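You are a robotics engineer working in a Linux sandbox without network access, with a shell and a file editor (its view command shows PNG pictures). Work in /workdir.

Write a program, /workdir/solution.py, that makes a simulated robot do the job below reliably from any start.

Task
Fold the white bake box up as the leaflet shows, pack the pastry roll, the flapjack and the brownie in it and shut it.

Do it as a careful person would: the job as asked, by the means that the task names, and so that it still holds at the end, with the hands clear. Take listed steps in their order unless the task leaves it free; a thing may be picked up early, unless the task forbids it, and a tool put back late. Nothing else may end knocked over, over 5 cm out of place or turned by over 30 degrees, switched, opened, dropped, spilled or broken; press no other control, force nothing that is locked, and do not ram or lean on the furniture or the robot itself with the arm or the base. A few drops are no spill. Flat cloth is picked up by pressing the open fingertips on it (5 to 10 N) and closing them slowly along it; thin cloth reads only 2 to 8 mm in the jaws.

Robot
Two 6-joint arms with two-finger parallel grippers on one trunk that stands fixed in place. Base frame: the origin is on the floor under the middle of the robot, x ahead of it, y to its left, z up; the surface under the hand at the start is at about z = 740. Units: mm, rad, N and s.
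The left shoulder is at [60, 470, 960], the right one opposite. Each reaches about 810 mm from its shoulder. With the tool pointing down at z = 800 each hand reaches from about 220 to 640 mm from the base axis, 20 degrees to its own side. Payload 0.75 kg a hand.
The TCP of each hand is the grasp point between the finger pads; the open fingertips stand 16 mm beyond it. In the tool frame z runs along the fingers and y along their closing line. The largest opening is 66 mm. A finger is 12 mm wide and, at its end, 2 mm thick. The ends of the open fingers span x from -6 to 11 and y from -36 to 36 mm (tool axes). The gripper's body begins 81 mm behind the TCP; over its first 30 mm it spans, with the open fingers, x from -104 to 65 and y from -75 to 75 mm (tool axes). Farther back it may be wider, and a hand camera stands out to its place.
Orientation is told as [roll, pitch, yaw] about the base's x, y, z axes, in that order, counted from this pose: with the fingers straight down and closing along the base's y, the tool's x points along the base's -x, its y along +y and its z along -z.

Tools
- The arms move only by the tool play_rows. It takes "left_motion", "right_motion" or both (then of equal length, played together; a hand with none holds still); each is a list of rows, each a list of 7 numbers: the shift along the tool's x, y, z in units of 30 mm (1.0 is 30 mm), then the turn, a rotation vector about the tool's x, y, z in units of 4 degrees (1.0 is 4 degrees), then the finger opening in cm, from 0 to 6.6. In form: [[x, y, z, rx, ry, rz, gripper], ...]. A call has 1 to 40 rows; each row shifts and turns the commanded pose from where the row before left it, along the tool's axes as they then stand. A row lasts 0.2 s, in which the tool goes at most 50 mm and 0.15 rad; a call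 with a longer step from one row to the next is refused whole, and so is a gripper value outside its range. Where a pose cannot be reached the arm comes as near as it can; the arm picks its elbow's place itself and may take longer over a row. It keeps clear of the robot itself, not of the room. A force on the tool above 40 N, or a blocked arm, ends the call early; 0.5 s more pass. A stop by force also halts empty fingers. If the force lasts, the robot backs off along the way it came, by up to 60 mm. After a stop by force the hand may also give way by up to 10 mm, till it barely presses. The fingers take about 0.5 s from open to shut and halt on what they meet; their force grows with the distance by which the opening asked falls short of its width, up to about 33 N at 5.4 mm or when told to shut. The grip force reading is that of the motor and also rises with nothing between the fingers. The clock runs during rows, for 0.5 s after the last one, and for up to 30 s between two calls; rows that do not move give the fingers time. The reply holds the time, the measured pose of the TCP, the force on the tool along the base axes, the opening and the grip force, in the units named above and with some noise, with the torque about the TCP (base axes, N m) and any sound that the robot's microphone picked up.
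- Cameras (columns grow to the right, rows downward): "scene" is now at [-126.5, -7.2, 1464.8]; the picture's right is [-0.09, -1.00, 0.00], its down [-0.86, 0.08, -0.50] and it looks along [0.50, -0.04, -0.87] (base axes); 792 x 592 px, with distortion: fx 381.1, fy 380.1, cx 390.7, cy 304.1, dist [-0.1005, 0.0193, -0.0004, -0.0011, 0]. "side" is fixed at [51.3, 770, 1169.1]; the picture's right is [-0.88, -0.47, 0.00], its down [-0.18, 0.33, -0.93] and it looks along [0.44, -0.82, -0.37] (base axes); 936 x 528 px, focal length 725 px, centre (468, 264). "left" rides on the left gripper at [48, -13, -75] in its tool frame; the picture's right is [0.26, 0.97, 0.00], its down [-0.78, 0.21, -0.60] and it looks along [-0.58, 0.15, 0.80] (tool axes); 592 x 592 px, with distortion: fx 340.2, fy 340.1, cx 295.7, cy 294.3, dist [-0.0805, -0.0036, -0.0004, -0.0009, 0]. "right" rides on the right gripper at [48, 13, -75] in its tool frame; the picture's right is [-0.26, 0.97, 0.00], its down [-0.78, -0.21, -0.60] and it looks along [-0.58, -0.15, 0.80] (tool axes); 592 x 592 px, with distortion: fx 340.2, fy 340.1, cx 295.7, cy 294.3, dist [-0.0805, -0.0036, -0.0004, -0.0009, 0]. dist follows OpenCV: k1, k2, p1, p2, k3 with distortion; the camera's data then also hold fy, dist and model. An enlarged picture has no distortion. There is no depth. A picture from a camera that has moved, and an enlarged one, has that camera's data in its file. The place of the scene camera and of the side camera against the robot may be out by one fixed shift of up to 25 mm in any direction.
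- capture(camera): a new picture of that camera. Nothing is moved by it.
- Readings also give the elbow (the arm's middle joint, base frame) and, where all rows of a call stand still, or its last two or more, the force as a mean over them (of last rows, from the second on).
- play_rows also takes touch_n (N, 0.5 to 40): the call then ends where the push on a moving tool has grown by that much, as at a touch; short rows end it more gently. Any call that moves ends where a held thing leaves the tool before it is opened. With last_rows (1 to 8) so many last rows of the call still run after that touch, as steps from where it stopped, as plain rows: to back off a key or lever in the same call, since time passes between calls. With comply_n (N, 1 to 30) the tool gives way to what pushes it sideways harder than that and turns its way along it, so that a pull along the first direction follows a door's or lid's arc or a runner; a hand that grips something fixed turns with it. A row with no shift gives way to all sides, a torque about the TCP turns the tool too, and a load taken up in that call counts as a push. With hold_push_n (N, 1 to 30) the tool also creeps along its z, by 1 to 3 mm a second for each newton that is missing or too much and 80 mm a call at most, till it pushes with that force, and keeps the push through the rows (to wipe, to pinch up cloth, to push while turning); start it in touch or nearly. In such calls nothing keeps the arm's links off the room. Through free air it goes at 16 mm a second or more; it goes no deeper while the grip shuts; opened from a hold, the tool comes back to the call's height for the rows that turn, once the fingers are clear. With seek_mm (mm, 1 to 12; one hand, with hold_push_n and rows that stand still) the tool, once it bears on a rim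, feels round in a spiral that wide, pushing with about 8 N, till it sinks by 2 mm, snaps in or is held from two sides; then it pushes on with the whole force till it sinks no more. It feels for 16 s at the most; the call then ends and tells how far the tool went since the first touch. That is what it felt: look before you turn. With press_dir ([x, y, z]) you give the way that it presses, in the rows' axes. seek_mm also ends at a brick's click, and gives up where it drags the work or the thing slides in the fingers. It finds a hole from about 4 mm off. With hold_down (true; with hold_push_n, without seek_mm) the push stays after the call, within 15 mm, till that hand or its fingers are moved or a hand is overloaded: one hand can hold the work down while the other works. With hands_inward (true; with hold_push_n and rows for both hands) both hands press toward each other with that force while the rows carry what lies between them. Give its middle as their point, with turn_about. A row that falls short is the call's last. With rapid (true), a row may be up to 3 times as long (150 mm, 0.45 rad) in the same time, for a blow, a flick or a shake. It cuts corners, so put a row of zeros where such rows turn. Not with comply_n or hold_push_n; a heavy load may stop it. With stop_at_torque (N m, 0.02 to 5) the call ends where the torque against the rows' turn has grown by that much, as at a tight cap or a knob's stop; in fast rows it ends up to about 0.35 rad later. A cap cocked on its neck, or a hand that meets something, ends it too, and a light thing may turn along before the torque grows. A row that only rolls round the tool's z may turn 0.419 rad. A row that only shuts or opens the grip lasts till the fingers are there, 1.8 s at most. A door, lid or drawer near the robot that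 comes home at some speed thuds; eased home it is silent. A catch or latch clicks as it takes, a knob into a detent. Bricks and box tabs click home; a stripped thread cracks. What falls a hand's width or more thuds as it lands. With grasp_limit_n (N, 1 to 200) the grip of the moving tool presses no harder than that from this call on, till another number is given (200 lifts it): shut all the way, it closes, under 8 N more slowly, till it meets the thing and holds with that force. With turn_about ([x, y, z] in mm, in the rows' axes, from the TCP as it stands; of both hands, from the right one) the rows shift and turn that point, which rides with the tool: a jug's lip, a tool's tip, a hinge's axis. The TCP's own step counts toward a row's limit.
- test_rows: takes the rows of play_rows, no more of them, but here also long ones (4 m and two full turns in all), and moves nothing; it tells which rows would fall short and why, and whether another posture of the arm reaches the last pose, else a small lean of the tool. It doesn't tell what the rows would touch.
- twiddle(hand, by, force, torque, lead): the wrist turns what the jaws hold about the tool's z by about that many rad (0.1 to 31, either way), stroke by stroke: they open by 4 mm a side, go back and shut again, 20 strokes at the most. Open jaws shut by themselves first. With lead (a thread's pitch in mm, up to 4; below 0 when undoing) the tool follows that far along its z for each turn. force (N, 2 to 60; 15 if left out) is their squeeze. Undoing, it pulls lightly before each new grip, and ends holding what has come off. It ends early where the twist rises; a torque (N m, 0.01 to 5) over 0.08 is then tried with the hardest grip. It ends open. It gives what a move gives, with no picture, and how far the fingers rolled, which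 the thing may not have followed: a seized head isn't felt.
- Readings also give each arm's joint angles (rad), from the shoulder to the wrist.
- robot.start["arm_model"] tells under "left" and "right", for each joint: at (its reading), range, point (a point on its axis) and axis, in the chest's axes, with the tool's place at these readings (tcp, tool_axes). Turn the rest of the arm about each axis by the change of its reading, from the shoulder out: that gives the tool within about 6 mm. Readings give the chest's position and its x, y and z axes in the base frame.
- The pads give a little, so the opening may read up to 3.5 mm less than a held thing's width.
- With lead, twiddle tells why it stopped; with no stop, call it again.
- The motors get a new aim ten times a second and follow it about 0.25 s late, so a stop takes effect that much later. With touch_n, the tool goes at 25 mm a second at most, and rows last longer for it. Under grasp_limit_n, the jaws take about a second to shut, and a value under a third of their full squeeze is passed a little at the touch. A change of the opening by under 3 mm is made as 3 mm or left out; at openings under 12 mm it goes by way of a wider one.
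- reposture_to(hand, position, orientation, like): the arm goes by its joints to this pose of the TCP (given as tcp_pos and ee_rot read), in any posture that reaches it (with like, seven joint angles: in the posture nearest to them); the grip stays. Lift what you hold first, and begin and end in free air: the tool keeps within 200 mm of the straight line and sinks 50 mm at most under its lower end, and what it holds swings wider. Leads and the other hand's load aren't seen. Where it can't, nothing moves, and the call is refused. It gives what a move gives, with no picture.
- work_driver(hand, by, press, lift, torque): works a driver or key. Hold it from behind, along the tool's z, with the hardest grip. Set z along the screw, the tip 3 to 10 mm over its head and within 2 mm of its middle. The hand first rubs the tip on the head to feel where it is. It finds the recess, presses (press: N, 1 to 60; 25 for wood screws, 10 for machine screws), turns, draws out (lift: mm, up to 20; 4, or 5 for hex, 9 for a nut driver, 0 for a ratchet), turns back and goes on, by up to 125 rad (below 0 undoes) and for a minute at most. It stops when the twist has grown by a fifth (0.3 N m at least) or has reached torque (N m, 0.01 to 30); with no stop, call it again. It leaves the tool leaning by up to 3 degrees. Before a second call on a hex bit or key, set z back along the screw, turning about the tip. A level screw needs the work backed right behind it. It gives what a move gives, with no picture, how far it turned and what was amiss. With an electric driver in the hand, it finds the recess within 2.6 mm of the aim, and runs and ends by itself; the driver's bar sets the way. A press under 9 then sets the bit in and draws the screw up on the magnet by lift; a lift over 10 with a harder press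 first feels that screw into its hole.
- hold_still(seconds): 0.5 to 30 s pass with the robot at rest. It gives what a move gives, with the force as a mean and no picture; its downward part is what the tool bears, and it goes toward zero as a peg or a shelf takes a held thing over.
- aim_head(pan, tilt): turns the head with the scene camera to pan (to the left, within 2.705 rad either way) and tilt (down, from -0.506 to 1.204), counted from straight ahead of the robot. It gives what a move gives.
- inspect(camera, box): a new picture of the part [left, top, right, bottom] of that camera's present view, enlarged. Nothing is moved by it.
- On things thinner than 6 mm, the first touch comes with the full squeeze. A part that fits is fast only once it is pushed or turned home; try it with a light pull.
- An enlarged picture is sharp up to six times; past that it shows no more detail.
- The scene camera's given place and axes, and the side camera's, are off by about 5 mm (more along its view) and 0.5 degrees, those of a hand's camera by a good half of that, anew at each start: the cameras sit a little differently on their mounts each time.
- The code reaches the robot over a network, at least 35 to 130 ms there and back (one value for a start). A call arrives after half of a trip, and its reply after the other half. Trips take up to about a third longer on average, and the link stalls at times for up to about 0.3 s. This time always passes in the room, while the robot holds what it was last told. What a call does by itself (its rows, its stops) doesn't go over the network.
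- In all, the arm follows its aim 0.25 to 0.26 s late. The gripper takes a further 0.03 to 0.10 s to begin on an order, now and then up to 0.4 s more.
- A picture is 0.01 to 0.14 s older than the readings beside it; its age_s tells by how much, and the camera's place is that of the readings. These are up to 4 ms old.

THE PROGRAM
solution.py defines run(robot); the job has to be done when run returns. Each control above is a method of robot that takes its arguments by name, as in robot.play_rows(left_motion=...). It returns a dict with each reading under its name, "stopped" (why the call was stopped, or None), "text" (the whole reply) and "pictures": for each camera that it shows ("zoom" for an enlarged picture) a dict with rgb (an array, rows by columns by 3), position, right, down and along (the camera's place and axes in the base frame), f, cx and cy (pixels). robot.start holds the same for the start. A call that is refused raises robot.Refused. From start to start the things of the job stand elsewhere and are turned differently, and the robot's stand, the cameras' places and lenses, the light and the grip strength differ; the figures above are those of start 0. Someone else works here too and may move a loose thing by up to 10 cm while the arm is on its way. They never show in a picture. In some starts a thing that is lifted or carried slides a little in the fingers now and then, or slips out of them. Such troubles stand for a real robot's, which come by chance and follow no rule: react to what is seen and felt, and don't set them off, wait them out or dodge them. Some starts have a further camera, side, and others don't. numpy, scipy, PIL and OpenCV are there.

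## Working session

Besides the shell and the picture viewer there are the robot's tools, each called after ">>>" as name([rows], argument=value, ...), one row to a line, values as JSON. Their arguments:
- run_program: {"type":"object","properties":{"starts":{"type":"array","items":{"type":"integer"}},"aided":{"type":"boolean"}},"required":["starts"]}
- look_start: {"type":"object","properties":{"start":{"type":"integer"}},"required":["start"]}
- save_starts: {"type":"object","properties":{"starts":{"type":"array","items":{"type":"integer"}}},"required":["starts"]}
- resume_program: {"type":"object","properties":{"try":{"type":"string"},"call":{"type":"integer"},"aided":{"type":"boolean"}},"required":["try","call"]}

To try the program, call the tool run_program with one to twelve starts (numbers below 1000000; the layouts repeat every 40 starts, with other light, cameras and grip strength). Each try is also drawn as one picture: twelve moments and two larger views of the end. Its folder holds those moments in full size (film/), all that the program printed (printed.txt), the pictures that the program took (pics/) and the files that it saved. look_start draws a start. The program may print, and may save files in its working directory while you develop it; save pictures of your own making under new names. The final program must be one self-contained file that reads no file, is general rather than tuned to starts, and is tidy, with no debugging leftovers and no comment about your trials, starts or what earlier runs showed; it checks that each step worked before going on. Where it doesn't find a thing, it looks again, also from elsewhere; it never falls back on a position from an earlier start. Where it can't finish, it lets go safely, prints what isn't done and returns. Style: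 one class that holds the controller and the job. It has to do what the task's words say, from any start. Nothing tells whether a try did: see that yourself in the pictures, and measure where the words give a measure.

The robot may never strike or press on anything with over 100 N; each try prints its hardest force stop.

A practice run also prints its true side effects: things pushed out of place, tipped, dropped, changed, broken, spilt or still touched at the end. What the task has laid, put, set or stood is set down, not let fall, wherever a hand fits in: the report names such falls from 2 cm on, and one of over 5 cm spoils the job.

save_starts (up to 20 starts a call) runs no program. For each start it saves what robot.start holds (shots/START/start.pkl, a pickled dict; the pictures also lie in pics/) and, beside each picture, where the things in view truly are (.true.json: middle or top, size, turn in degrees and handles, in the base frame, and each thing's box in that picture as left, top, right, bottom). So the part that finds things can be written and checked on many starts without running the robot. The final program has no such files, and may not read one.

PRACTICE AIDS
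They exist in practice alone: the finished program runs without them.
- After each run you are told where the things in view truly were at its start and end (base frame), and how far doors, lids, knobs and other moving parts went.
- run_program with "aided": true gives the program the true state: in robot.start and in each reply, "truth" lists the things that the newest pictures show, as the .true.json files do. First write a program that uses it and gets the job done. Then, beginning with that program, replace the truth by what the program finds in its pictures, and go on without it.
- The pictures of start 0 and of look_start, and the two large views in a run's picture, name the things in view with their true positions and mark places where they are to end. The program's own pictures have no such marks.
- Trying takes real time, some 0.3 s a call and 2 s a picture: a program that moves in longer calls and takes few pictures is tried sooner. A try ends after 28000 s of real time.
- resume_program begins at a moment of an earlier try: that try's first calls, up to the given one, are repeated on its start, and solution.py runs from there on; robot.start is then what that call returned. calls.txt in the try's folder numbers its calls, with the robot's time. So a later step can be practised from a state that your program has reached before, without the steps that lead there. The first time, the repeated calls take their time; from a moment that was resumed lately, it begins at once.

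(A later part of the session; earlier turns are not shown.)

```bash
cd /workdir; wc -l src/*.py; cat src/p3.py
```

```text
  574 src/p1.py
  481 src/p2.py
  708 src/p3.py
 1763 total
    # ------------------------------------------------------------ moving the box

    def insist(self, done, act, tries=4, measure=None):
        """Acts until done() holds; after a try that went wrong the hands draw back and the box is measured anew."""
        for _ in range(tries):
            if done():
                return
            try:
                act()
            except self.troubles as trouble:
                print(f'trying again, as {trouble}')
                self.withdraw()
                doubtful = [name for name in HINGES if self.doubt[name] > 5]
                measure() if measure and doubtful else self.survey(*doubtful)
        if not done():
            raise RuntimeError(f'{tries} tries did not do it')

    def misplaced(self, target):
        return np.hypot(*(self.box - target)[:2]) + 2.5 * abs(wrap(self.box[2] - target[2]))

    def draw_near(self):
        """Presses the fingertips on the flat blank and draws it, without turning it, to where it is easy to reach."""
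        def target():
            return np.array([408 + max(0, -0.8 * wrap(self.box[2], 180)), FOR_WALLS[1], self.box[2]])

        def act():
            flip = self.best_flip(lambda f: [self.pose((0, -30, CARD), 90 + f)])
            self.hover(lambda: self.pose((0, -30, CARD), 90 + flip, opening=66), height=60)
            self.land(RIGHT, self.pose((0, -30, CARD), 90 + flip, opening=66), 5)
            self.box = target()
            self.move(RIGHT, self.pose((0, -30, CARD), 90 + flip), speed=60)
            self.survey()

        self.insist(lambda: self.misplaced(target()) < 30, act)

    def place(self, target, tolerance=12):
        self.insist(lambda: self.misplaced(target) < tolerance, lambda: self.carry_box(target), 7)

    def carry_box(self, target):
        """Pinches a side wall that stands, the nearer if both do, and slides the box by it towards the target."""
        wall, sx = ('right side', -1) if self.angle['right side'] > 60 else ('left side', 1)
        turn = wrap(target[2] - self.box[2])
        end = np.array([*(target[:2] if abs(turn) < 80 else self.box[:2]), self.box[2] + np.clip(turn, -80, 80)])

        def pose(flip, box=None):
            box = self.box if box is None else box
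            return placed(self.spot(wall, (sx * 121, 0, 0)), box), rz(box[2]) @ tilted(90 + flip), 22

        flip = self.best_flip(lambda f: [pose(f, box) for box in np.linspace(self.box, end, 4)])
        self.hover(lambda: pose(flip), height=max(85, self.box_height() + 25))
        self.descend(RIGHT, pose(flip))
        self.squeeze(RIGHT, 0, 15)
        if self.opening(RIGHT) < 0.9 or self.lag(RIGHT)[2] > 8:
            raise RuntimeError('the wall is not between the fingers')
        self.move(RIGHT, *[pose(flip, box)[:2] for box in np.linspace(self.box, end, 4)[1:]], speed=80, spin=0.3)
        self.box = end
        self.squeeze(RIGHT, 22)
        self.survey()

    # ------------------------------------------------------------ creasing

    def hinge(self, name):
        """A point of a hinge that lies flat, the way to its panel's free edge, and the distance to that edge."""
        _, at, way, shape = PANELS[name]
        length = 54.8 if name == 'top' else max((np.array(shape) - at) @ way)
        return np.array([*at, CARD]), np.array([*way, 0.]), length

    def crease(self, name, least, rest, station=None):
        """Folds a panel up, with the box at a station, till it stays at no less than the least angle."""
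        def over(flip):
            at, way, length = self.hinge(name)
            return self.stand(at - way * 8, bearing(way), 0, 66, flip)

        def act():
            if station is None:
                self.draw_near()
            else:
                self.place(station, 32 if rounds else 12)
            rounds.append(name)
            at, way, _ = self.hinge(name)
            flip = self.best_flip(lambda f: [self.stand(at - way * 15, bearing(way), roll, 50, f)
                                             for roll in (0, 20, 40)])
            if np.linalg.norm(self.aim(RIGHT) - over(flip)[0]) > 120:
                self.hover(lambda: over(flip), name, height=max(80, self.box_height() + 25))
            if self.angle[name] < (36 if len(rounds) < 4 else 47):
                self.pry(name, flip, len(misses))
            elif self.angle[name] < 66:
                self.bend(name, flip, rest / KEPT_SHARE)
            else:
                self.stroke(name, flip, rest / KEPT_SHARE)
            self.hover(lambda: over(flip), name)
            if self.angle[name] < 6:
                misses.append(name)

        rounds, misses = [], []
        self.insist(lambda: self.angle[name] >= least, act, 12)

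    def pry(self, name, flip, misses):
        """One fingertip stands on the card by the hinge; the other pinches the free edge and rolls it up."""
        at, way, length = self.hinge(name)
        angle = self.angle[name]
        width = min(66, length * cos(angle) + 19)
        gap = min(7.5, (width - length * cos(angle)) / 2)
        foot, inward = at + way * (length * cos(angle) + gap - width), -rz(self.box[2]) @ way
        level = (0.7, 1.5, -0.1, 2.3, -0.9)[misses % 5] - np.degrees(CARD / width)

        def pose(roll, width, opening=None):
            return self.stand(foot, bearing(way), roll, width, flip, opening)

        def load(roll):
            return 3 * inward - (10.5 + 2 * sin(roll)) * EZ

        def holds():
            return angle > 16 or self.last['right_finger_force'] > 2

        self.land(RIGHT, pose(level, width), 8)
        limit = min(self.reach(lambda r: pose(r, 40), range(0, 54, 2)) - 2, 40 if name == 'top' else 20 + 6 * angle)
        self.move(RIGHT, pose(level, width - gap, width - gap - 7), (), (None, None, None, 3 * inward - 9 * EZ),
                  grasp_limit_n=8)
        if holds():
            now, roll = self.opening(RIGHT), 7
            self.expect(name, angle + 8, 15)
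            self.move(RIGHT, (*pose(3, now, now - 7), load(0)), pose(roll, now, now - 7),
                      spin=0.1 if angle < 6 else 0.2)
            while holds() and roll < limit and self.opening(RIGHT) > gap + length * cos(80 - roll):
                now, roll = self.opening(RIGHT), min(roll + 15, limit)
                self.move(RIGHT, (*pose(roll, now - 2, now - 9), load(roll)), spin=0.22)
            if holds():
                self.wait(4)
            now = self.opening(RIGHT)
            self.expect(name, max(angle + 15 * (angle > 16), 0.55 * (angle + 1.2 * roll) - 2), 12)
            self.move(RIGHT, (*pose(roll / 2, now, now - 4), -7 * EZ))
            self.move(RIGHT, (*pose(roll / 2, width), -2 * EZ), speed=15)
        self.squeeze(RIGHT, width)
        self.move(RIGHT, (*pose(0, width), ZERO))

    def bend(self, name, flip, peak):
        """Grips a raised panel by its faces, close to the hinge, and bends it on."""
        at, way, length = self.hinge(name)

        def pose(roll, opening=None):
            return self.stand(at + 13 * (cos(roll) * EZ - sin(roll) * way), bearing(way), roll, 0, flip, opening)

        roll, width = np.clip(self.angle[name] - 60, -17, 0), min(60, length * cos(self.angle[name]) + 16)
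        outer = at + way * (length * cos(self.angle[name]) + 9) + 2 * EZ
        self.descend(RIGHT, self.stand(outer - (way * cos(roll) + EZ * sin(roll)) * width, bearing(way), roll, width,
                                       flip))
        self.doubt[name] = 30
        self.move(RIGHT, pose(roll, 0), (), (), speed=25, grasp_limit_n=24)
        self.wait(1)
        self.move(RIGHT, pose(0))
        if not 0.9 < self.opening(RIGHT) < 18:
            raise RuntimeError('the panel is not between the fingers')
        most = self.reach(pose, range(0, int(min(peak - 89, 55)), 2))
        self.move(RIGHT, pose(min(most, 11)), pose(min(most, 22)), spin=0.35)
        if self.opening(RIGHT) > 6:
            most = min(most, 22)
            self.expect(name, 45, 15)
        else:
            self.move(RIGHT, *[pose(roll) for roll in np.linspace(min(most, 22), most, 4)[1:]], spin=0.35)
            self.expect(name, KEPT_SHARE * (90 + most), 10)
        self.wait(8)
        self.move(RIGHT, pose(most / 2), pose(0))
        self.squeeze(RIGHT, 20 + length * cos(self.angle[name]))

    def stroke(self, name, flip, peak):
        """One fingertip stands on the card inside the hinge; the other sweeps the raised panel over towards it."""
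        at, way, length = self.hinge(name)

        def edge(angle):
            return -length * cos(angle) - 1.5 * sin(angle), length * sin(angle) - 1.5 * cos(angle) - 1.5

        def touching(angle, most):
            """Roll and opening at which the moving finger holds the panel at this angle."""
            x, z = edge(angle)
            far, slope = np.hypot(inside - x, z), bearing((inside - x, z))
            roll = most if angle > 120 else min(most, slope - np.degrees(np.arcsin(min(14 / far, 1))))
            if angle < roll + 85:
                return roll, far * (cos(slope - roll) - 0.095 * sin(slope - roll))
            return roll, (inside * sin(angle) + 1.5 + 1.5 * cos(angle)) / sin(angle - roll)

        def pose(roll, width, opening=None):
            return self.stand(at - way * inside, bearing(way), roll, min(width, 66), flip, opening)

        start = self.angle[name]
        x, z = edge(start)
        inside = min(length - 4, np.sqrt(63.5 ** 2 - z * z) + x)
        roll, width = touching(start, min(38, start - 52))
        self.land(RIGHT, pose(roll, width + 6), 8)
        most, inward = self.reach(lambda r: pose(r, 25), range(int(roll), 40, 2)) - 1, -rz(self.box[2]) @ way
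        slant = np.tan(np.radians(most + 5))
        peak = min(peak, max(a for a in range(90, 170) if edge(a)[0] < inside + edge(a)[1] * slant))
        self.expect(name, KEPT_SHARE * peak, 15)
        for angle in (*np.arange(start + 12, peak - 8, 20), peak):
            roll, width = touching(angle, min(most, angle - 52))
            self.move(RIGHT, (*pose(roll, width, width - 1), 2 * inward - 9 * EZ), spin=0.25, speed=20,
                      grasp_limit_n=200)
            if self.lag(RIGHT)[2] > 9:
                raise RuntimeError('the finger is caught on the edge')
        self.wait(8)
        roll, width = touching(max(start, KEPT_SHARE * peak), most)
        tip, tool, grip = pose(roll, width + 7)
        self.move(RIGHT, (None, None, None, ZERO), (tip + 5 * EZ, tool, grip), speed=25)

    # ------------------------------------------------------------ the walls

    def fold_other_side(self):
        name = min(SIDES, key=self.angle.get)
        self.crease(name, 77, 88, FOR_WALLS + (25 * EX if name == 'right side' else ZERO))

    def pin(self, point, lean=33):
        """The left hand holds the card down with its shut fingertips."""
        pose = self.leaning(LEFT, point, lean)
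        self.travel(LEFT, pose, 78)
        self.land(LEFT, pose, 9, grasp_limit_n=10)

    def fold_ear(self, name, sx, sy):
        """Grips an ear from above, leaning clear of the left hand that holds the blank, and swings it far in."""
        wall = PANELS[name][0]

        def pose(angle, flip, upright=None, opening=None):
            point = self.spot(name, (sx * 125.5, sy * 106.7, 0), {name: angle, wall: upright or self.angle[wall]})
            to_hinge = sy * (sx * angle - 90)
            return self.pose(point, to_hinge + flip, 20 * (sy > 0), to_hinge, opening)

        if not self.load[LEFT].any():
            self.place(FOR_WALLS)
            self.pin((-sx * 72, 160, CARD))
        start, peak = self.angle[name], 148 - 5 * sy
        flip = self.best_flip(lambda f: [pose(a, f) for a in np.linspace(start, peak, 6)])
        self.hover(lambda: pose(start, flip, opening=24))
        self.descend(RIGHT, pose(start, flip))
        self.doubt[name] = 40
        self.squeeze(RIGHT, 0, 5)
        if self.opening(RIGHT) < 0.9 or self.lag(RIGHT)[2] > 8:
            raise RuntimeError('the ear is not between the fingers')
        self.move(RIGHT, *[pose(a, flip, 92) for a in np.linspace(start, peak, 11)[1:]])
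        self.wait(8)
        self.move(RIGHT, *[pose(a, flip, 90) for a in np.linspace(peak, 0.6 * peak, 5)[1:]])
        self.squeeze(RIGHT, 16)
        self.expect(name, KEPT_SHARE * peak, 8)
        self.rise(RIGHT, 80)
        self.look(name, hand=RIGHT)

    def fold_ears(self, side, sx):
        for name, sy in ((f'{side} front ear', 1), (f'{side} back ear', -1)):
            self.insist(lambda: self.angle[name] > 60, lambda: self.fold_ear(name, sx, sy))
        self.park(LEFT)

    def lift_front(self, kink):
        """The right hand holds the base while the left slides a finger under the inner wall and lifts the front.

        For the finger to get under it, the inner wall is first kinked up at the upper crease, by at least this angle.
        """
        def anchor(flip):
            return self.stand((0, -15, CARD), 90, 30, 0, flip)

        def pose(y, z, width=46):
            tool = rz(self.box[2]) @ ry(-10) @ rx(-np.interp(y, (70, 110), (48, 38))) @ DOWN
            return self.world((-15, y, z)) - tool[:, 1] * width / 2, tool, width

        if self.angle['front'] < 10:
            self.crease('top', kink, 20, FOR_WALLS)
        self.place(FOR_WALLS, 20)
        flip = self.best_flip(lambda f: [anchor(f)])
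        self.hover(lambda: anchor(flip), height=max(80, self.box_height() + 20))
        self.land(RIGHT, anchor(flip), 11)
        _, y, z = self.spot('inner', (0, 180, -1.5))
        low = max(3.5, z - 24)
        under = y - 0.78 * (z - low)
        reach, turn = np.hypot(under - 74, low), bearing((under - 74, low))
        path = [(74 + min(r, reach) * cos(a), min(r, reach) * sin(a))
                for r, a in ((95, 11), (87, 23), (77, 42), (73, 60), (72, 78), (72, 96)) if a > turn + 4]
        self.travel(LEFT, pose(y + 9, low, 60), 90)
        self.move(LEFT, pose(y + 9, low + 8, 60), grasp_limit_n=200)
        self.settle(LEFT)
        self.expect('front', 52, 15)
        self.expect('top', self.angle['top'] + 8, 8)
        self.move(LEFT, pose(y + 7, low, 60), pose(under, low, 60), *[pose(*point) for point in path], speed=35)
        self.wait(8)
        self.move(LEFT, pose(95, 68), pose(118, 52), pose(149, 92), speed=60)
        self.rise(LEFT, 140)
        self.survey('front')

    def raise_front(self):
        kinks = itertools.count(8.5, 3)
        self.insist(lambda: self.angle['front'] > 38, lambda: self.lift_front(next(kinks)))

    def fold_over(self):
        """The right hand holds the back down while the left folds the inner wall over the ears, into the box.

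        One fingertip keeps the front wall nearly upright from outside while the other does the folding; that one sets
        the upper crease first, by pressing close to it. Then both hold the wall shut, with its tabs over their slots.
        """
        def anchor(flip):
< truncated lines 301-416 >
...eat_front()))

    def raise_back(self):
        """The left hand holds the base while the right takes the far wing and swings back wall and lid up."""
        def pose(back, flip, opening=None):
            point = self.spot('left wing', (108.8, -195, 0), {'back': back})
            return self.pose(point, 90 + flip, back - 40, 90, opening)

        self.place(FOR_PACKING)
        start = self.angle['back']
        flip = self.best_flip(lambda f: [pose(back, f) for back in (start, 40, 74)])
        self.pin((-30, 5, CARD), 32)
        self.look()
        tip, tool, _ = pose(start, flip)
        self.travel(RIGHT, (tip - 80 * tool[:, 2], tool, 30), 90)
        self.move(RIGHT, (tip - 60 * tool[:, 2],), (tip,), speed=70)
        self.squeeze(RIGHT, 0, 10)
        if self.opening(RIGHT) < 0.9:
            raise RuntimeError('the wing is not between the fingers')
        self.expect('back', 34, 15)
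        self.move(RIGHT, *[pose(back, flip) for back in np.linspace(start, 74, 11)], speed=60)
        self.wait(8)
        self.move(RIGHT, *[pose(back, flip) for back in np.linspace(74, 38, 5)], speed=60)
        self.squeeze(RIGHT, 26)
        tip, tool, _ = pose(38, flip)
        self.move(RIGHT, (tip - 90 * tool[:, 2],))
        self.survey('back')

    # ------------------------------------------------------------ packing

    def grasp(self, name):
        """The best pose for the left hand at a bake, and its lean: along the bake, askew only for reach."""
        x, y, yaw = self.bakes[name]
        options = []
        for turn, lean, tilt, skew in itertools.product(range(0, 360, 90 if name == 'brownie' else 180), (30, 38, 45),
                                                        range(-24, 25, 6), range(-30, 31, 10)):
            tool = rz(yaw + turn + skew) @ rx(tilt) @ ry(-lean) @ DOWN
            centre = np.array([x, y, TABLE + 4 + BAKES[name][2] / 2])
            tip = centre + tool[:, 2] * (BAKES[name][2] / 2 - 9 - abs(tilt) / 5) / cos(lean)
            body, q = tip + HAND_CORNERS @ tool.T, self.solve(LEFT, tip, tool)
            if q is not None and q[1] < 1.14 and np.linalg.norm(body[-1] - SHOULDER[LEFT]) < 594:
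                over_deck = (body[:, 0] < 210) & (body[:, 2] < 875)
                cost = lean / 4 + abs(tilt) + 1.5 * abs(skew) + 100 * over_deck.any() + 20 * (abs(q[5]) > 2.6)
                cost += 6 * unit(tool[:2, 2]) @ unit((SHOULDER[LEFT] - tip)[:2]) + 15 * (body[:4, 1].min() < 0)
                options.append((cost, turn, lean, tilt, skew))
        if not options:
            raise RuntimeError(f'the {name} is out of reach')
        _, turn, lean, tilt, skew = min(options)

        def pose(place, tilt=0, lean=lean):
            tool = rz(place[2]) @ rx(tilt) @ ry(-lean) @ DOWN
            centre = np.array([*place[:2], TABLE + 4 + BAKES[name][2] / 2])
            return centre + tool[:, 2] * (BAKES[name][2] / 2 - 9 - abs(tilt) / 5) / cos(lean), tool

        return pose, turn + skew, tilt

    def put(self, name):
        """Takes a bake, with a soft grip, and sets it down in its lane of the box."""
        self.park(RIGHT)
        pose, turn, tilt = self.grasp(name)
        in_box = np.abs(self.local(placed(ZERO, self.bakes[name]))[:2]).max() < 85
        tip, tool = pose(self.bakes[name] + (0, 0, turn), tilt)
        back = -unit(tool[:, 2] * (1, 1, 0))
        self.travel(LEFT, (tip + 25 * back, tool, min(66, BAKES[name][1] + (12 if in_box else 22))), 85)
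        self.move(LEFT, (tip + 25 * back + (60 if in_box else 42) * EZ,))
        self.settle(LEFT)
        place, mark, _ = fit_bake(self.colour_view(LEFT), name, self.bakes[name], 3)
        if mark < 1.3 and not in_box:
            known = self.bakes[name]
            self.find_bakes(name)
            if np.abs(self.bakes[name] - known)[:2].max() > 5:
                return
            self.travel(LEFT, (tip, tool, min(66, BAKES[name][1] + 22)), 85)
        elif not in_box:
            tip = tip + np.clip(place - self.bakes[name], -9, 9) * (0.5, 0.5, 0)
        self.move(LEFT, (tip + 30 * EZ,), (tip,), speed=40)
        if tilt:
            self.squeeze(LEFT, BAKES[name][1] + 7, 5)
            self.move(LEFT, (tip - abs(tilt) / 5 * EZ,))
        self.squeeze(LEFT, 0, 5)
        if self.opening(LEFT) < 15:
            self.squeeze(LEFT, 60)
        elif abs(tilt) > 12 and name != 'pastry roll':
            self.swivel(bearing(pose(self.bakes[name] + (0, 0, turn))[1][:, 2]))
        else:
            self.set_down(*pose((*self.world(BAKES[name][5])[:2], self.box[2] - 90)))

    def swivel(self, heading):
        """Turns a far bake, which a tilted hand cannot lift safely, to point away from the shoulder, and lets go."""
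        tip, tool = self.tip_pose(LEFT, self.goal[LEFT])
        away = unit((tip - SHOULDER[LEFT]) * (1, 1, 0))
        tip, tool = tip - 20 * away, rz(np.clip(wrap(bearing(away) - heading), -35, 35)) @ tool
        self.move(LEFT, (tip, tool), speed=25, spin=0.3)
        self.squeeze(LEFT, self.opening(LEFT) + 9)
        self.move(LEFT, (tip + 15 * EZ, None, 60), (tip + 60 * EZ,), speed=50)

    def set_down(self, tip, tool):
        """Carries the held bake to this pose and lets go so narrowly that its neighbours stay clear of the walls."""
        self.carrying = True
        self.move(LEFT, (self.aim(LEFT) + 40 * EZ,), speed=50)
        self.rise(LEFT, 82)
        self.swing(LEFT, tip + 70 * EZ, tool)
        self.move(LEFT, (tip + 32 * EZ,), speed=50)
        self.settle(LEFT)
        if self.opening(LEFT) < 15:
            raise RuntimeError('it has slipped out of the fingers')
        self.move(LEFT, (tip,), speed=25)
        self.carrying = False
        width = self.opening(LEFT)
        self.squeeze(LEFT, width + 6)
        self.move(LEFT, (tip + 5 * EZ,), (tip + 15 * EZ, None, width + 10), (tip + 75 * EZ,), speed=50)

    def spread(self):
        """Opens the fingers between the two long bakes, to make room for the brownie."""
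        tip, tool, _ = self.pose((2, -16, 12), -90, 34, 90)
        self.travel(LEFT, (tip, tool, 0), 82)
        self.move(LEFT, (tip + 25 * EZ,), speed=60)
        self.settle(LEFT)
        self.move(LEFT, (tip,), speed=30)
        self.move(LEFT, *[(None, None, opening) for opening in range(5, 54, 4)], grasp_limit_n=6)
        self.move(LEFT, (None, None, 44), (tip + 70 * EZ,), speed=60)

    def packed(self, name, neatly=True):
        """Whether a bake is seen to lie in the box, clear of the lid's wings and flap, and neatly in its lane."""
        self.find_bakes(name)
        x, y, _ = self.local(placed(ZERO, self.bakes[name]))
        lane, askew = BAKES[name][5][0], abs(wrap(self.bakes[name][2] - self.box[2] - 90, 180))
        inside = abs(x) < 72 and -36 < y < 24
        if not neatly or name == 'brownie':
            return inside and (not neatly or abs(x) < 20)
        return inside and x * np.sign(lane) > 30 and (askew < 10 or abs(x) > 48)

    def pack(self, name):
        def act():
            self.place(FOR_PACKING, 25)
            if name == 'brownie' and not self.packed(name, False):
                self.spread()
            self.put(name)
            self.survey()

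        self.insist(lambda: self.packed(name), act, 8)

    # ------------------------------------------------------------ shutting

    def press(self, pose, force):
        self.move(RIGHT, (*pose, -force * EZ), speed=35)
        if self.lag(RIGHT)[2] > 10:
            raise RuntimeError('the lid does not give way')

    def sweep_lid(self, flip):
        """The right hand swings back wall and lid over, while the left keeps the box from sliding.

        A lid that is creased already is pushed close to its hinge, or its wings would come down on the ears.
        """
        def sweep(back, lid, along, lean, width=0, off=2.5):
            finger = self.spot('lid', (0, -125 - along, -off), {'back': back, 'lid': max(lid, self.angle['lid'])})
            return self.stand(finger - width * np.array([0, cos(lean), sin(lean)]), 90, lean, width, flip)

        back, lid, ahead = self.angle['back'], self.angle['lid'], rz(self.box[2]) @ EY
        if lid < 25:
            lean = min(70, 150 - back - lid)
            path = [(back, 0, 122, lean), (70, 0, 114, min(lean, 62)), (90, 0, 110, min(lean, 58)), (90, 12, 106, 56),
                    (90, 25, 102, 54), (90, 36, 96, 50), (90, 48, 90, 45), (90, 48, 46, 32)]
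        else:
            path = [(back, lid, 16, 48), (max(back, 70), lid + 4, 28, 40), (90, lid + 4, 43, 32), (90, 48, 43, 32)]
        stop, tool, _ = self.pose((0, 77, 40), -90, 48, 90)
        self.travel(LEFT, (stop + 25 * ahead, tool, 40), 90)
        self.move(LEFT, (stop + 12 * ahead,), (stop,), speed=50, grasp_limit_n=200)
        self.settle(LEFT)
        tip, tool, _ = sweep(*path[0], 0, 22)
        self.swing(RIGHT, tip - 60 * ahead + 40 * EZ, tool, 0)
        self.move(RIGHT, (tip,), grasp_limit_n=200)
        self.settle(RIGHT)
        self.doubt.update(dict.fromkeys(('back', 'lid', 'flap'), 25))
        for step in (*path, (90, 48, 43, 32, 65)):
            self.press(sweep(*step), 0)
        self.press(self.stand((0, -90, 40), 90, 42, 64, flip), 0)

    def tuck_flap(self, flip):
        """The right hand backs the rear wall while the left, astride the flap's hinge, takes the flap into the box."""
        def backing(lid):
            roll = 90 - lid + np.degrees(np.arcsin((1.5 - 1.5 * cos(lid) + 14.5 * sin(lid)) / 62))
            return self.stand((0, -75.5, 38), 90, roll, 62, flip)

        def astride(lid, flap, along=26, off=1.5):
            point = self.spot('flap', (0, -263.2 - along, -off), {'back': 89, 'lid': lid, 'flap': flap})
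            tool = rz(self.box[2]) @ rx(35 - lid) @ DOWN
            return self.world(point) - tool[:, 1] * 16.5, tool, 33

        flap, ahead = self.angle['flap'], rz(self.box[2]) @ EY
        self.press(backing(max(50, min(self.angle['lid'], 58))), 0)
        self.press(backing(58), 2)
        lid = np.clip(56.5 - 1.2 * self.lag(RIGHT)[2], 52, 63)
        tip, tool, grip = astride(lid, flap, 31, 16)
        self.move(LEFT, (self.aim(LEFT) + 30 * ahead,), (tip + 70 * ahead + 10 * EZ, tool, grip), (tip,))
        self.settle(LEFT)
        self.move(LEFT, *[astride(lid, *step) for step in np.linspace((flap, 31), (110, 26), 5)], speed=30)
        self.move(LEFT, *[astride(angle, 110) for angle in np.linspace(lid, 77, 4)[1:]], speed=30)
        for angle in (68, 78):
            self.press(backing(angle), 4)
        tip, tool, _ = astride(77, 110)
        self.move(LEFT, (tip - 20 * tool[:, 2], None, 36), (tip - 50 * tool[:, 2],), speed=50)
        self.press(backing(86), 4)

    def leave_lid(self, flip):
        """Both hands back away before they rise, so that a lid which springs up again cannot hook on them."""
        tip, tool = self.tip_pose(LEFT, self.goal[LEFT])
        self.move(LEFT, (tip - 60 * tool[:, 2],), speed=60)
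        x, y, z = self.local(self.aim(RIGHT))
        if abs(x) < 60:
            self.move(RIGHT, (self.world((x, y - 6, z + 10)), None, None, ZERO), speed=20)
            self.move(RIGHT, *[self.pose((0, behind, height), flip, lean, -90)
                               for behind, height, lean in ((-170, 95, 40), (-270, 110, 55)) if behind < y], speed=70)

    def shut_lid(self):
        flip = self.best_flip(lambda f: [self.stand((0, y, z), 90, lean, 0, f)
                                         for y, z, lean in ((-220, 90, 68), (-78, 162, 58), (-50, 50, 15))])
        try:
            self.sweep_lid(flip)
            self.tuck_flap(flip)
        finally:
            self.leave_lid(flip)
        self.measure_lid()

    def measure_lid(self):
        self.choose([dict(back=88, lid=lid, flap=88) for lid in (92, 86, 80, 74)]
                    + [dict(back=back, lid=lid, flap=55) for back in range(34, 67, 8) for lid in range(0, 57, 8)])
        self.survey('lid', *['flap'] * int(self.angle['back'] < 75))

    def press_lid(self):
        """Presses the tucked lid down level with the rim."""
        flip = self.best_flip(lambda f: [self.pose((0, 50, 54), 90 + f)])
        self.hover(lambda: self.pose((0, 50, 54), 90 + flip, opening=50), height=self.box_height() + 40)
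        tip, tool, grip = self.pose((0, 50, 54), 90 + flip, opening=50)
        self.descend(RIGHT, (tip + 25 * EZ, tool, grip))
        self.settle(RIGHT)
        self.expect('lid', self.angle['lid'] + 5, 10)
        for height in (18, 12, 6):
            self.move(RIGHT, (tip + height * EZ,), speed=20)
            if self.lag(RIGHT)[2] > 4:
                raise RuntimeError('the lid does not give way')
        self.move(RIGHT, (tip, None, None, -1 * EZ), speed=20)
        self.wait(10)
        self.expect('lid', 92, 8)
        self.survey('lid')

    def shut(self):
        def raised():
            return 180 - self.angle['back'] - self.angle['lid']

        def act():
            if raised() > 17:
                self.place(FOR_PACKING, 25)
                self.shut_lid()
            else:
                self.press_lid()

        self.insist(lambda: raised() < 2.5, act, 6, self.measure_lid)

    # ------------------------------------------------------------ the job

    def steps(self):
        return [
            ('find the flat box', self.find_blank),
            ('measure the right arm', lambda: self.calibrate(RIGHT)),
            ('draw the box near', self.draw_near),
            ('fold up the nearer side', lambda: self.crease(SIDES[int(cos(self.box[2]) < 0)], 77, 88)),
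            ('turn the box square', lambda: self.place(FOR_WALLS)),
            ('measure both arms', lambda: self.calibrate(RIGHT, LEFT)),
            ('fold up the other side', self.fold_other_side),
            ('fold in the right ears', lambda: self.fold_ears('right', -1)),
            ('fold in the left ears', lambda: self.fold_ears('left', 1)),
            ('raise the front wall', self.raise_front),
            ('lock the front wall', self.fold_front),
            ('fold the right wing', lambda: self.crease('right wing', 88, 92, FOR_NEAR_WING)),
            ('fold the left wing', lambda: self.crease('left wing', 88, 94, FOR_FAR_WING)),
            ('fold the flap', lambda: self.crease('flap', 50, 58, FOR_FLAP)),
            ('raise the back wall', lambda: self.insist(lambda: self.angle['back'] > 24, self.raise_back)),
            *[(f'pack the {name}', lambda name=name: self.pack(name)) for name in BAKES],
            ('shut the lid', self.shut),
        ]

    def work(self):
        steps = self.steps()
        try:
            while steps:
                steps[0][1]()
                print(f'done: {steps.pop(0)[0]}')
        except self.troubles as trouble:
            print(f'stopped, as {trouble}; not done: {", ".join(name for name, _ in steps)}')
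            try:
                self.withdraw()
            except self.troubles as trouble:
                print(f'the hands could not be drawn back: {trouble}')


def run(robot):
    BakeBoxJob(robot).work()
```

```bash
cd /workdir; sed -n 296,420p src/p3.py
```

```text
            return self.pose((0, -100, CARD), 90 + flip, 25, -90, 56)

        def pose(inside, roll, width):
            tool = rz(self.box[2]) @ ry(0.5 * roll - 25) @ rx(-roll) @ DOWN
            return self.world(inside) + tool[:, 1] * width / 2, tool, width

        def folding(force, top, inner, along, roll, gap=0):
            inside = self.spot('inner', (-38, 131.9 + along, -2.7), {'front': 90, 'top': top, 'inner': inner})
            return (*pose(inside, roll, (75.5 + gap - inside[1]) / cos(roll)), -force * EZ)

        def press_over(top, gap):
            """False where the finger is held up, as when the inner wall comes down on the ears' edges."""
            self.move(LEFT, folding(0, top, 0, 37, 42, gap + 3), speed=40)
            self.move(LEFT, folding(5, 82, 0, 25, 30, gap + 2), speed=35)
            for pause, *step in ((6, 10, 104, 0, 16, 22, gap), (0, 9, 100, 12, 25, 12), (0, 6, 98, 35, 33, 0)):
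                self.move(LEFT, folding(*step), speed=37)
                if self.lag(LEFT)[2] > 4:
                    return False
                if pause:
                    self.wait(pause)
            return True

        self.place(FOR_LOCKING, 10)
        flip = self.best_flip(lambda f: [anchor(f)])
        self.hover(lambda: anchor(flip), height=125)
        self.land(RIGHT, anchor(flip), 10)
        self.look()
        drop = 10 * (self.angle['top'] > 38)
        first = pose((-38, self.spot('inner', (0, 165, 0))[1] + 16, 74 - drop), 42, 56)
        self.travel(LEFT, first, 115)
        self.move(LEFT, first, grasp_limit_n=200)
        self.settle(LEFT)
        self.doubt.update(dict.fromkeys(('front', 'top', 'inner'), 25))
        self.move(LEFT, pose((-38, 75, 78 - drop), 42, 58), speed=40)
        if not any(press_over(top, gap) for top, gap in ((62 + 1.6 * drop, 1), (70, 3), (64, 4))):
            raise RuntimeError('the finger is caught on top of the wall')
        self.move(LEFT, folding(3, 97, 55, 38, 0), speed=40)
        tip, tool, _ = pose((-38, 65.5, 12), 0, 10)
        for force in (2, 7, 11, 11, 11):
            self.move(LEFT, (tip, tool, 0, -force * EZ), (), (), speed=30)
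            if self.opening(LEFT) < 12:
                return self.ease_pinch()
            self.squeeze(LEFT, 26)
        raise RuntimeError('the inner wall does not swing home')

    def ease_pinch(self):
        """Slackens the left hand's grip till the inner wall can slide down in it."""
        self.push(LEFT, 2)
        self.squeeze(LEFT, 0, 9)
        if self.last['left_finger_force'] > 15:
            self.squeeze(LEFT, 14)
            self.squeeze(LEFT, 0, 9)

    def bear_down(self, pose, forces, enough):
        """Presses ever harder on the front wall's narrow top with the right hand. False if the fingers slip off it."""
        def on_top():
            return self.aim(RIGHT)[2] + self.lag(RIGHT)[2] > pose[0][2] - 8

        self.land(RIGHT, pose, 6)
        try:
            for force in forces:
                if on_top() and not enough():
                    self.push(RIGHT, force)
        except RuntimeError as trouble:
            print(f'pressing no harder, as {trouble}')
        stayed = on_top()
        self.rise(RIGHT, 72)
        return stayed

    def lock_front(self):
        """Folds the front wall over and, while the left hand holds it shut, presses its top till the tabs click."""
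        def ridge(flip, y=72, z=54):
            return self.pose((66, y, z), 55 + flip, 28, -35, 0)

        if self.angle['front'] > 80 and self.seat_front() and self.clicked:
            return
        self.fold_over()
        self.rise(RIGHT, 80)
        flip = min((0, 180), key=lambda f: np.linalg.norm(ridge(f)[1] - self.tip_pose(RIGHT, self.goal[RIGHT])[1]))
        self.move(RIGHT, ridge(flip, -50, 80), ridge(flip, 72, 75), grasp_limit_n=200)
        for y in (72, 67, 77):
            if not self.clicked:
                self.bear_down(ridge(flip, y), (11, 14, 17, 20, 23), lambda: self.clicked)
        self.move(RIGHT, ridge(flip, -50, 80))
        self.move(LEFT, (None, None, 16, ZERO), (None, None, 45), ())
        self.rise(LEFT, 120)
        self.doubt.update(dict.fromkeys(SIDES, 4))
        if not self.clicked:
            self.measure_front()

    def measure_front(self):
        if self.clicked:
            for name in HINGES:
                if name in ('front', 'top', 'inner') or self.angle[name] > 50:
                    self.expect(name, 90, 1.5)
        else:
            self.survey()
            self.choose([dict(front=90, top=80, inner=100)] + [
                dict(front=front, top=top, inner=inner) for front in (50, 60, 70)
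                for top, inner in ((20, 0), (40, 5), (55, 15), (58, 50), (46, 65), (25, 70))])
        self.survey()

    def seat_front(self):
        """Presses the middle of the locked wall's top, so that the tabs go right home. False if it is missed."""
        def ridge(flip, y=69.5):
            return self.pose((0, y, 54), 90 + flip, opening=0)

        flip = self.best_flip(lambda f: [ridge(f)])
        self.hover(lambda: ridge(flip))
        return any(self.bear_down(ridge(flip, y), (11, 14.5), lambda: False) for y in (69.5, 75, 64))

    def fold_front(self):
        self.insist(lambda: self.clicked, self.lock_front, 6, self.measure_front)
        self.measure_front()
        seated = []
        self.insist(lambda: any(seated), lambda: seated.append(self.seat_front()))

    def raise_back(self):
        """The left hand holds the base while the right takes the far wing and swings back wall and lid up."""
        def pose(back, flip, opening=None):
            point = self.spot('left wing', (108.8, -195, 0), {'back': back})
            return self.pose(point, 90 + flip, back - 40, 90, opening)

        self.place(FOR_PACKING)
        start = self.angle['back']
```

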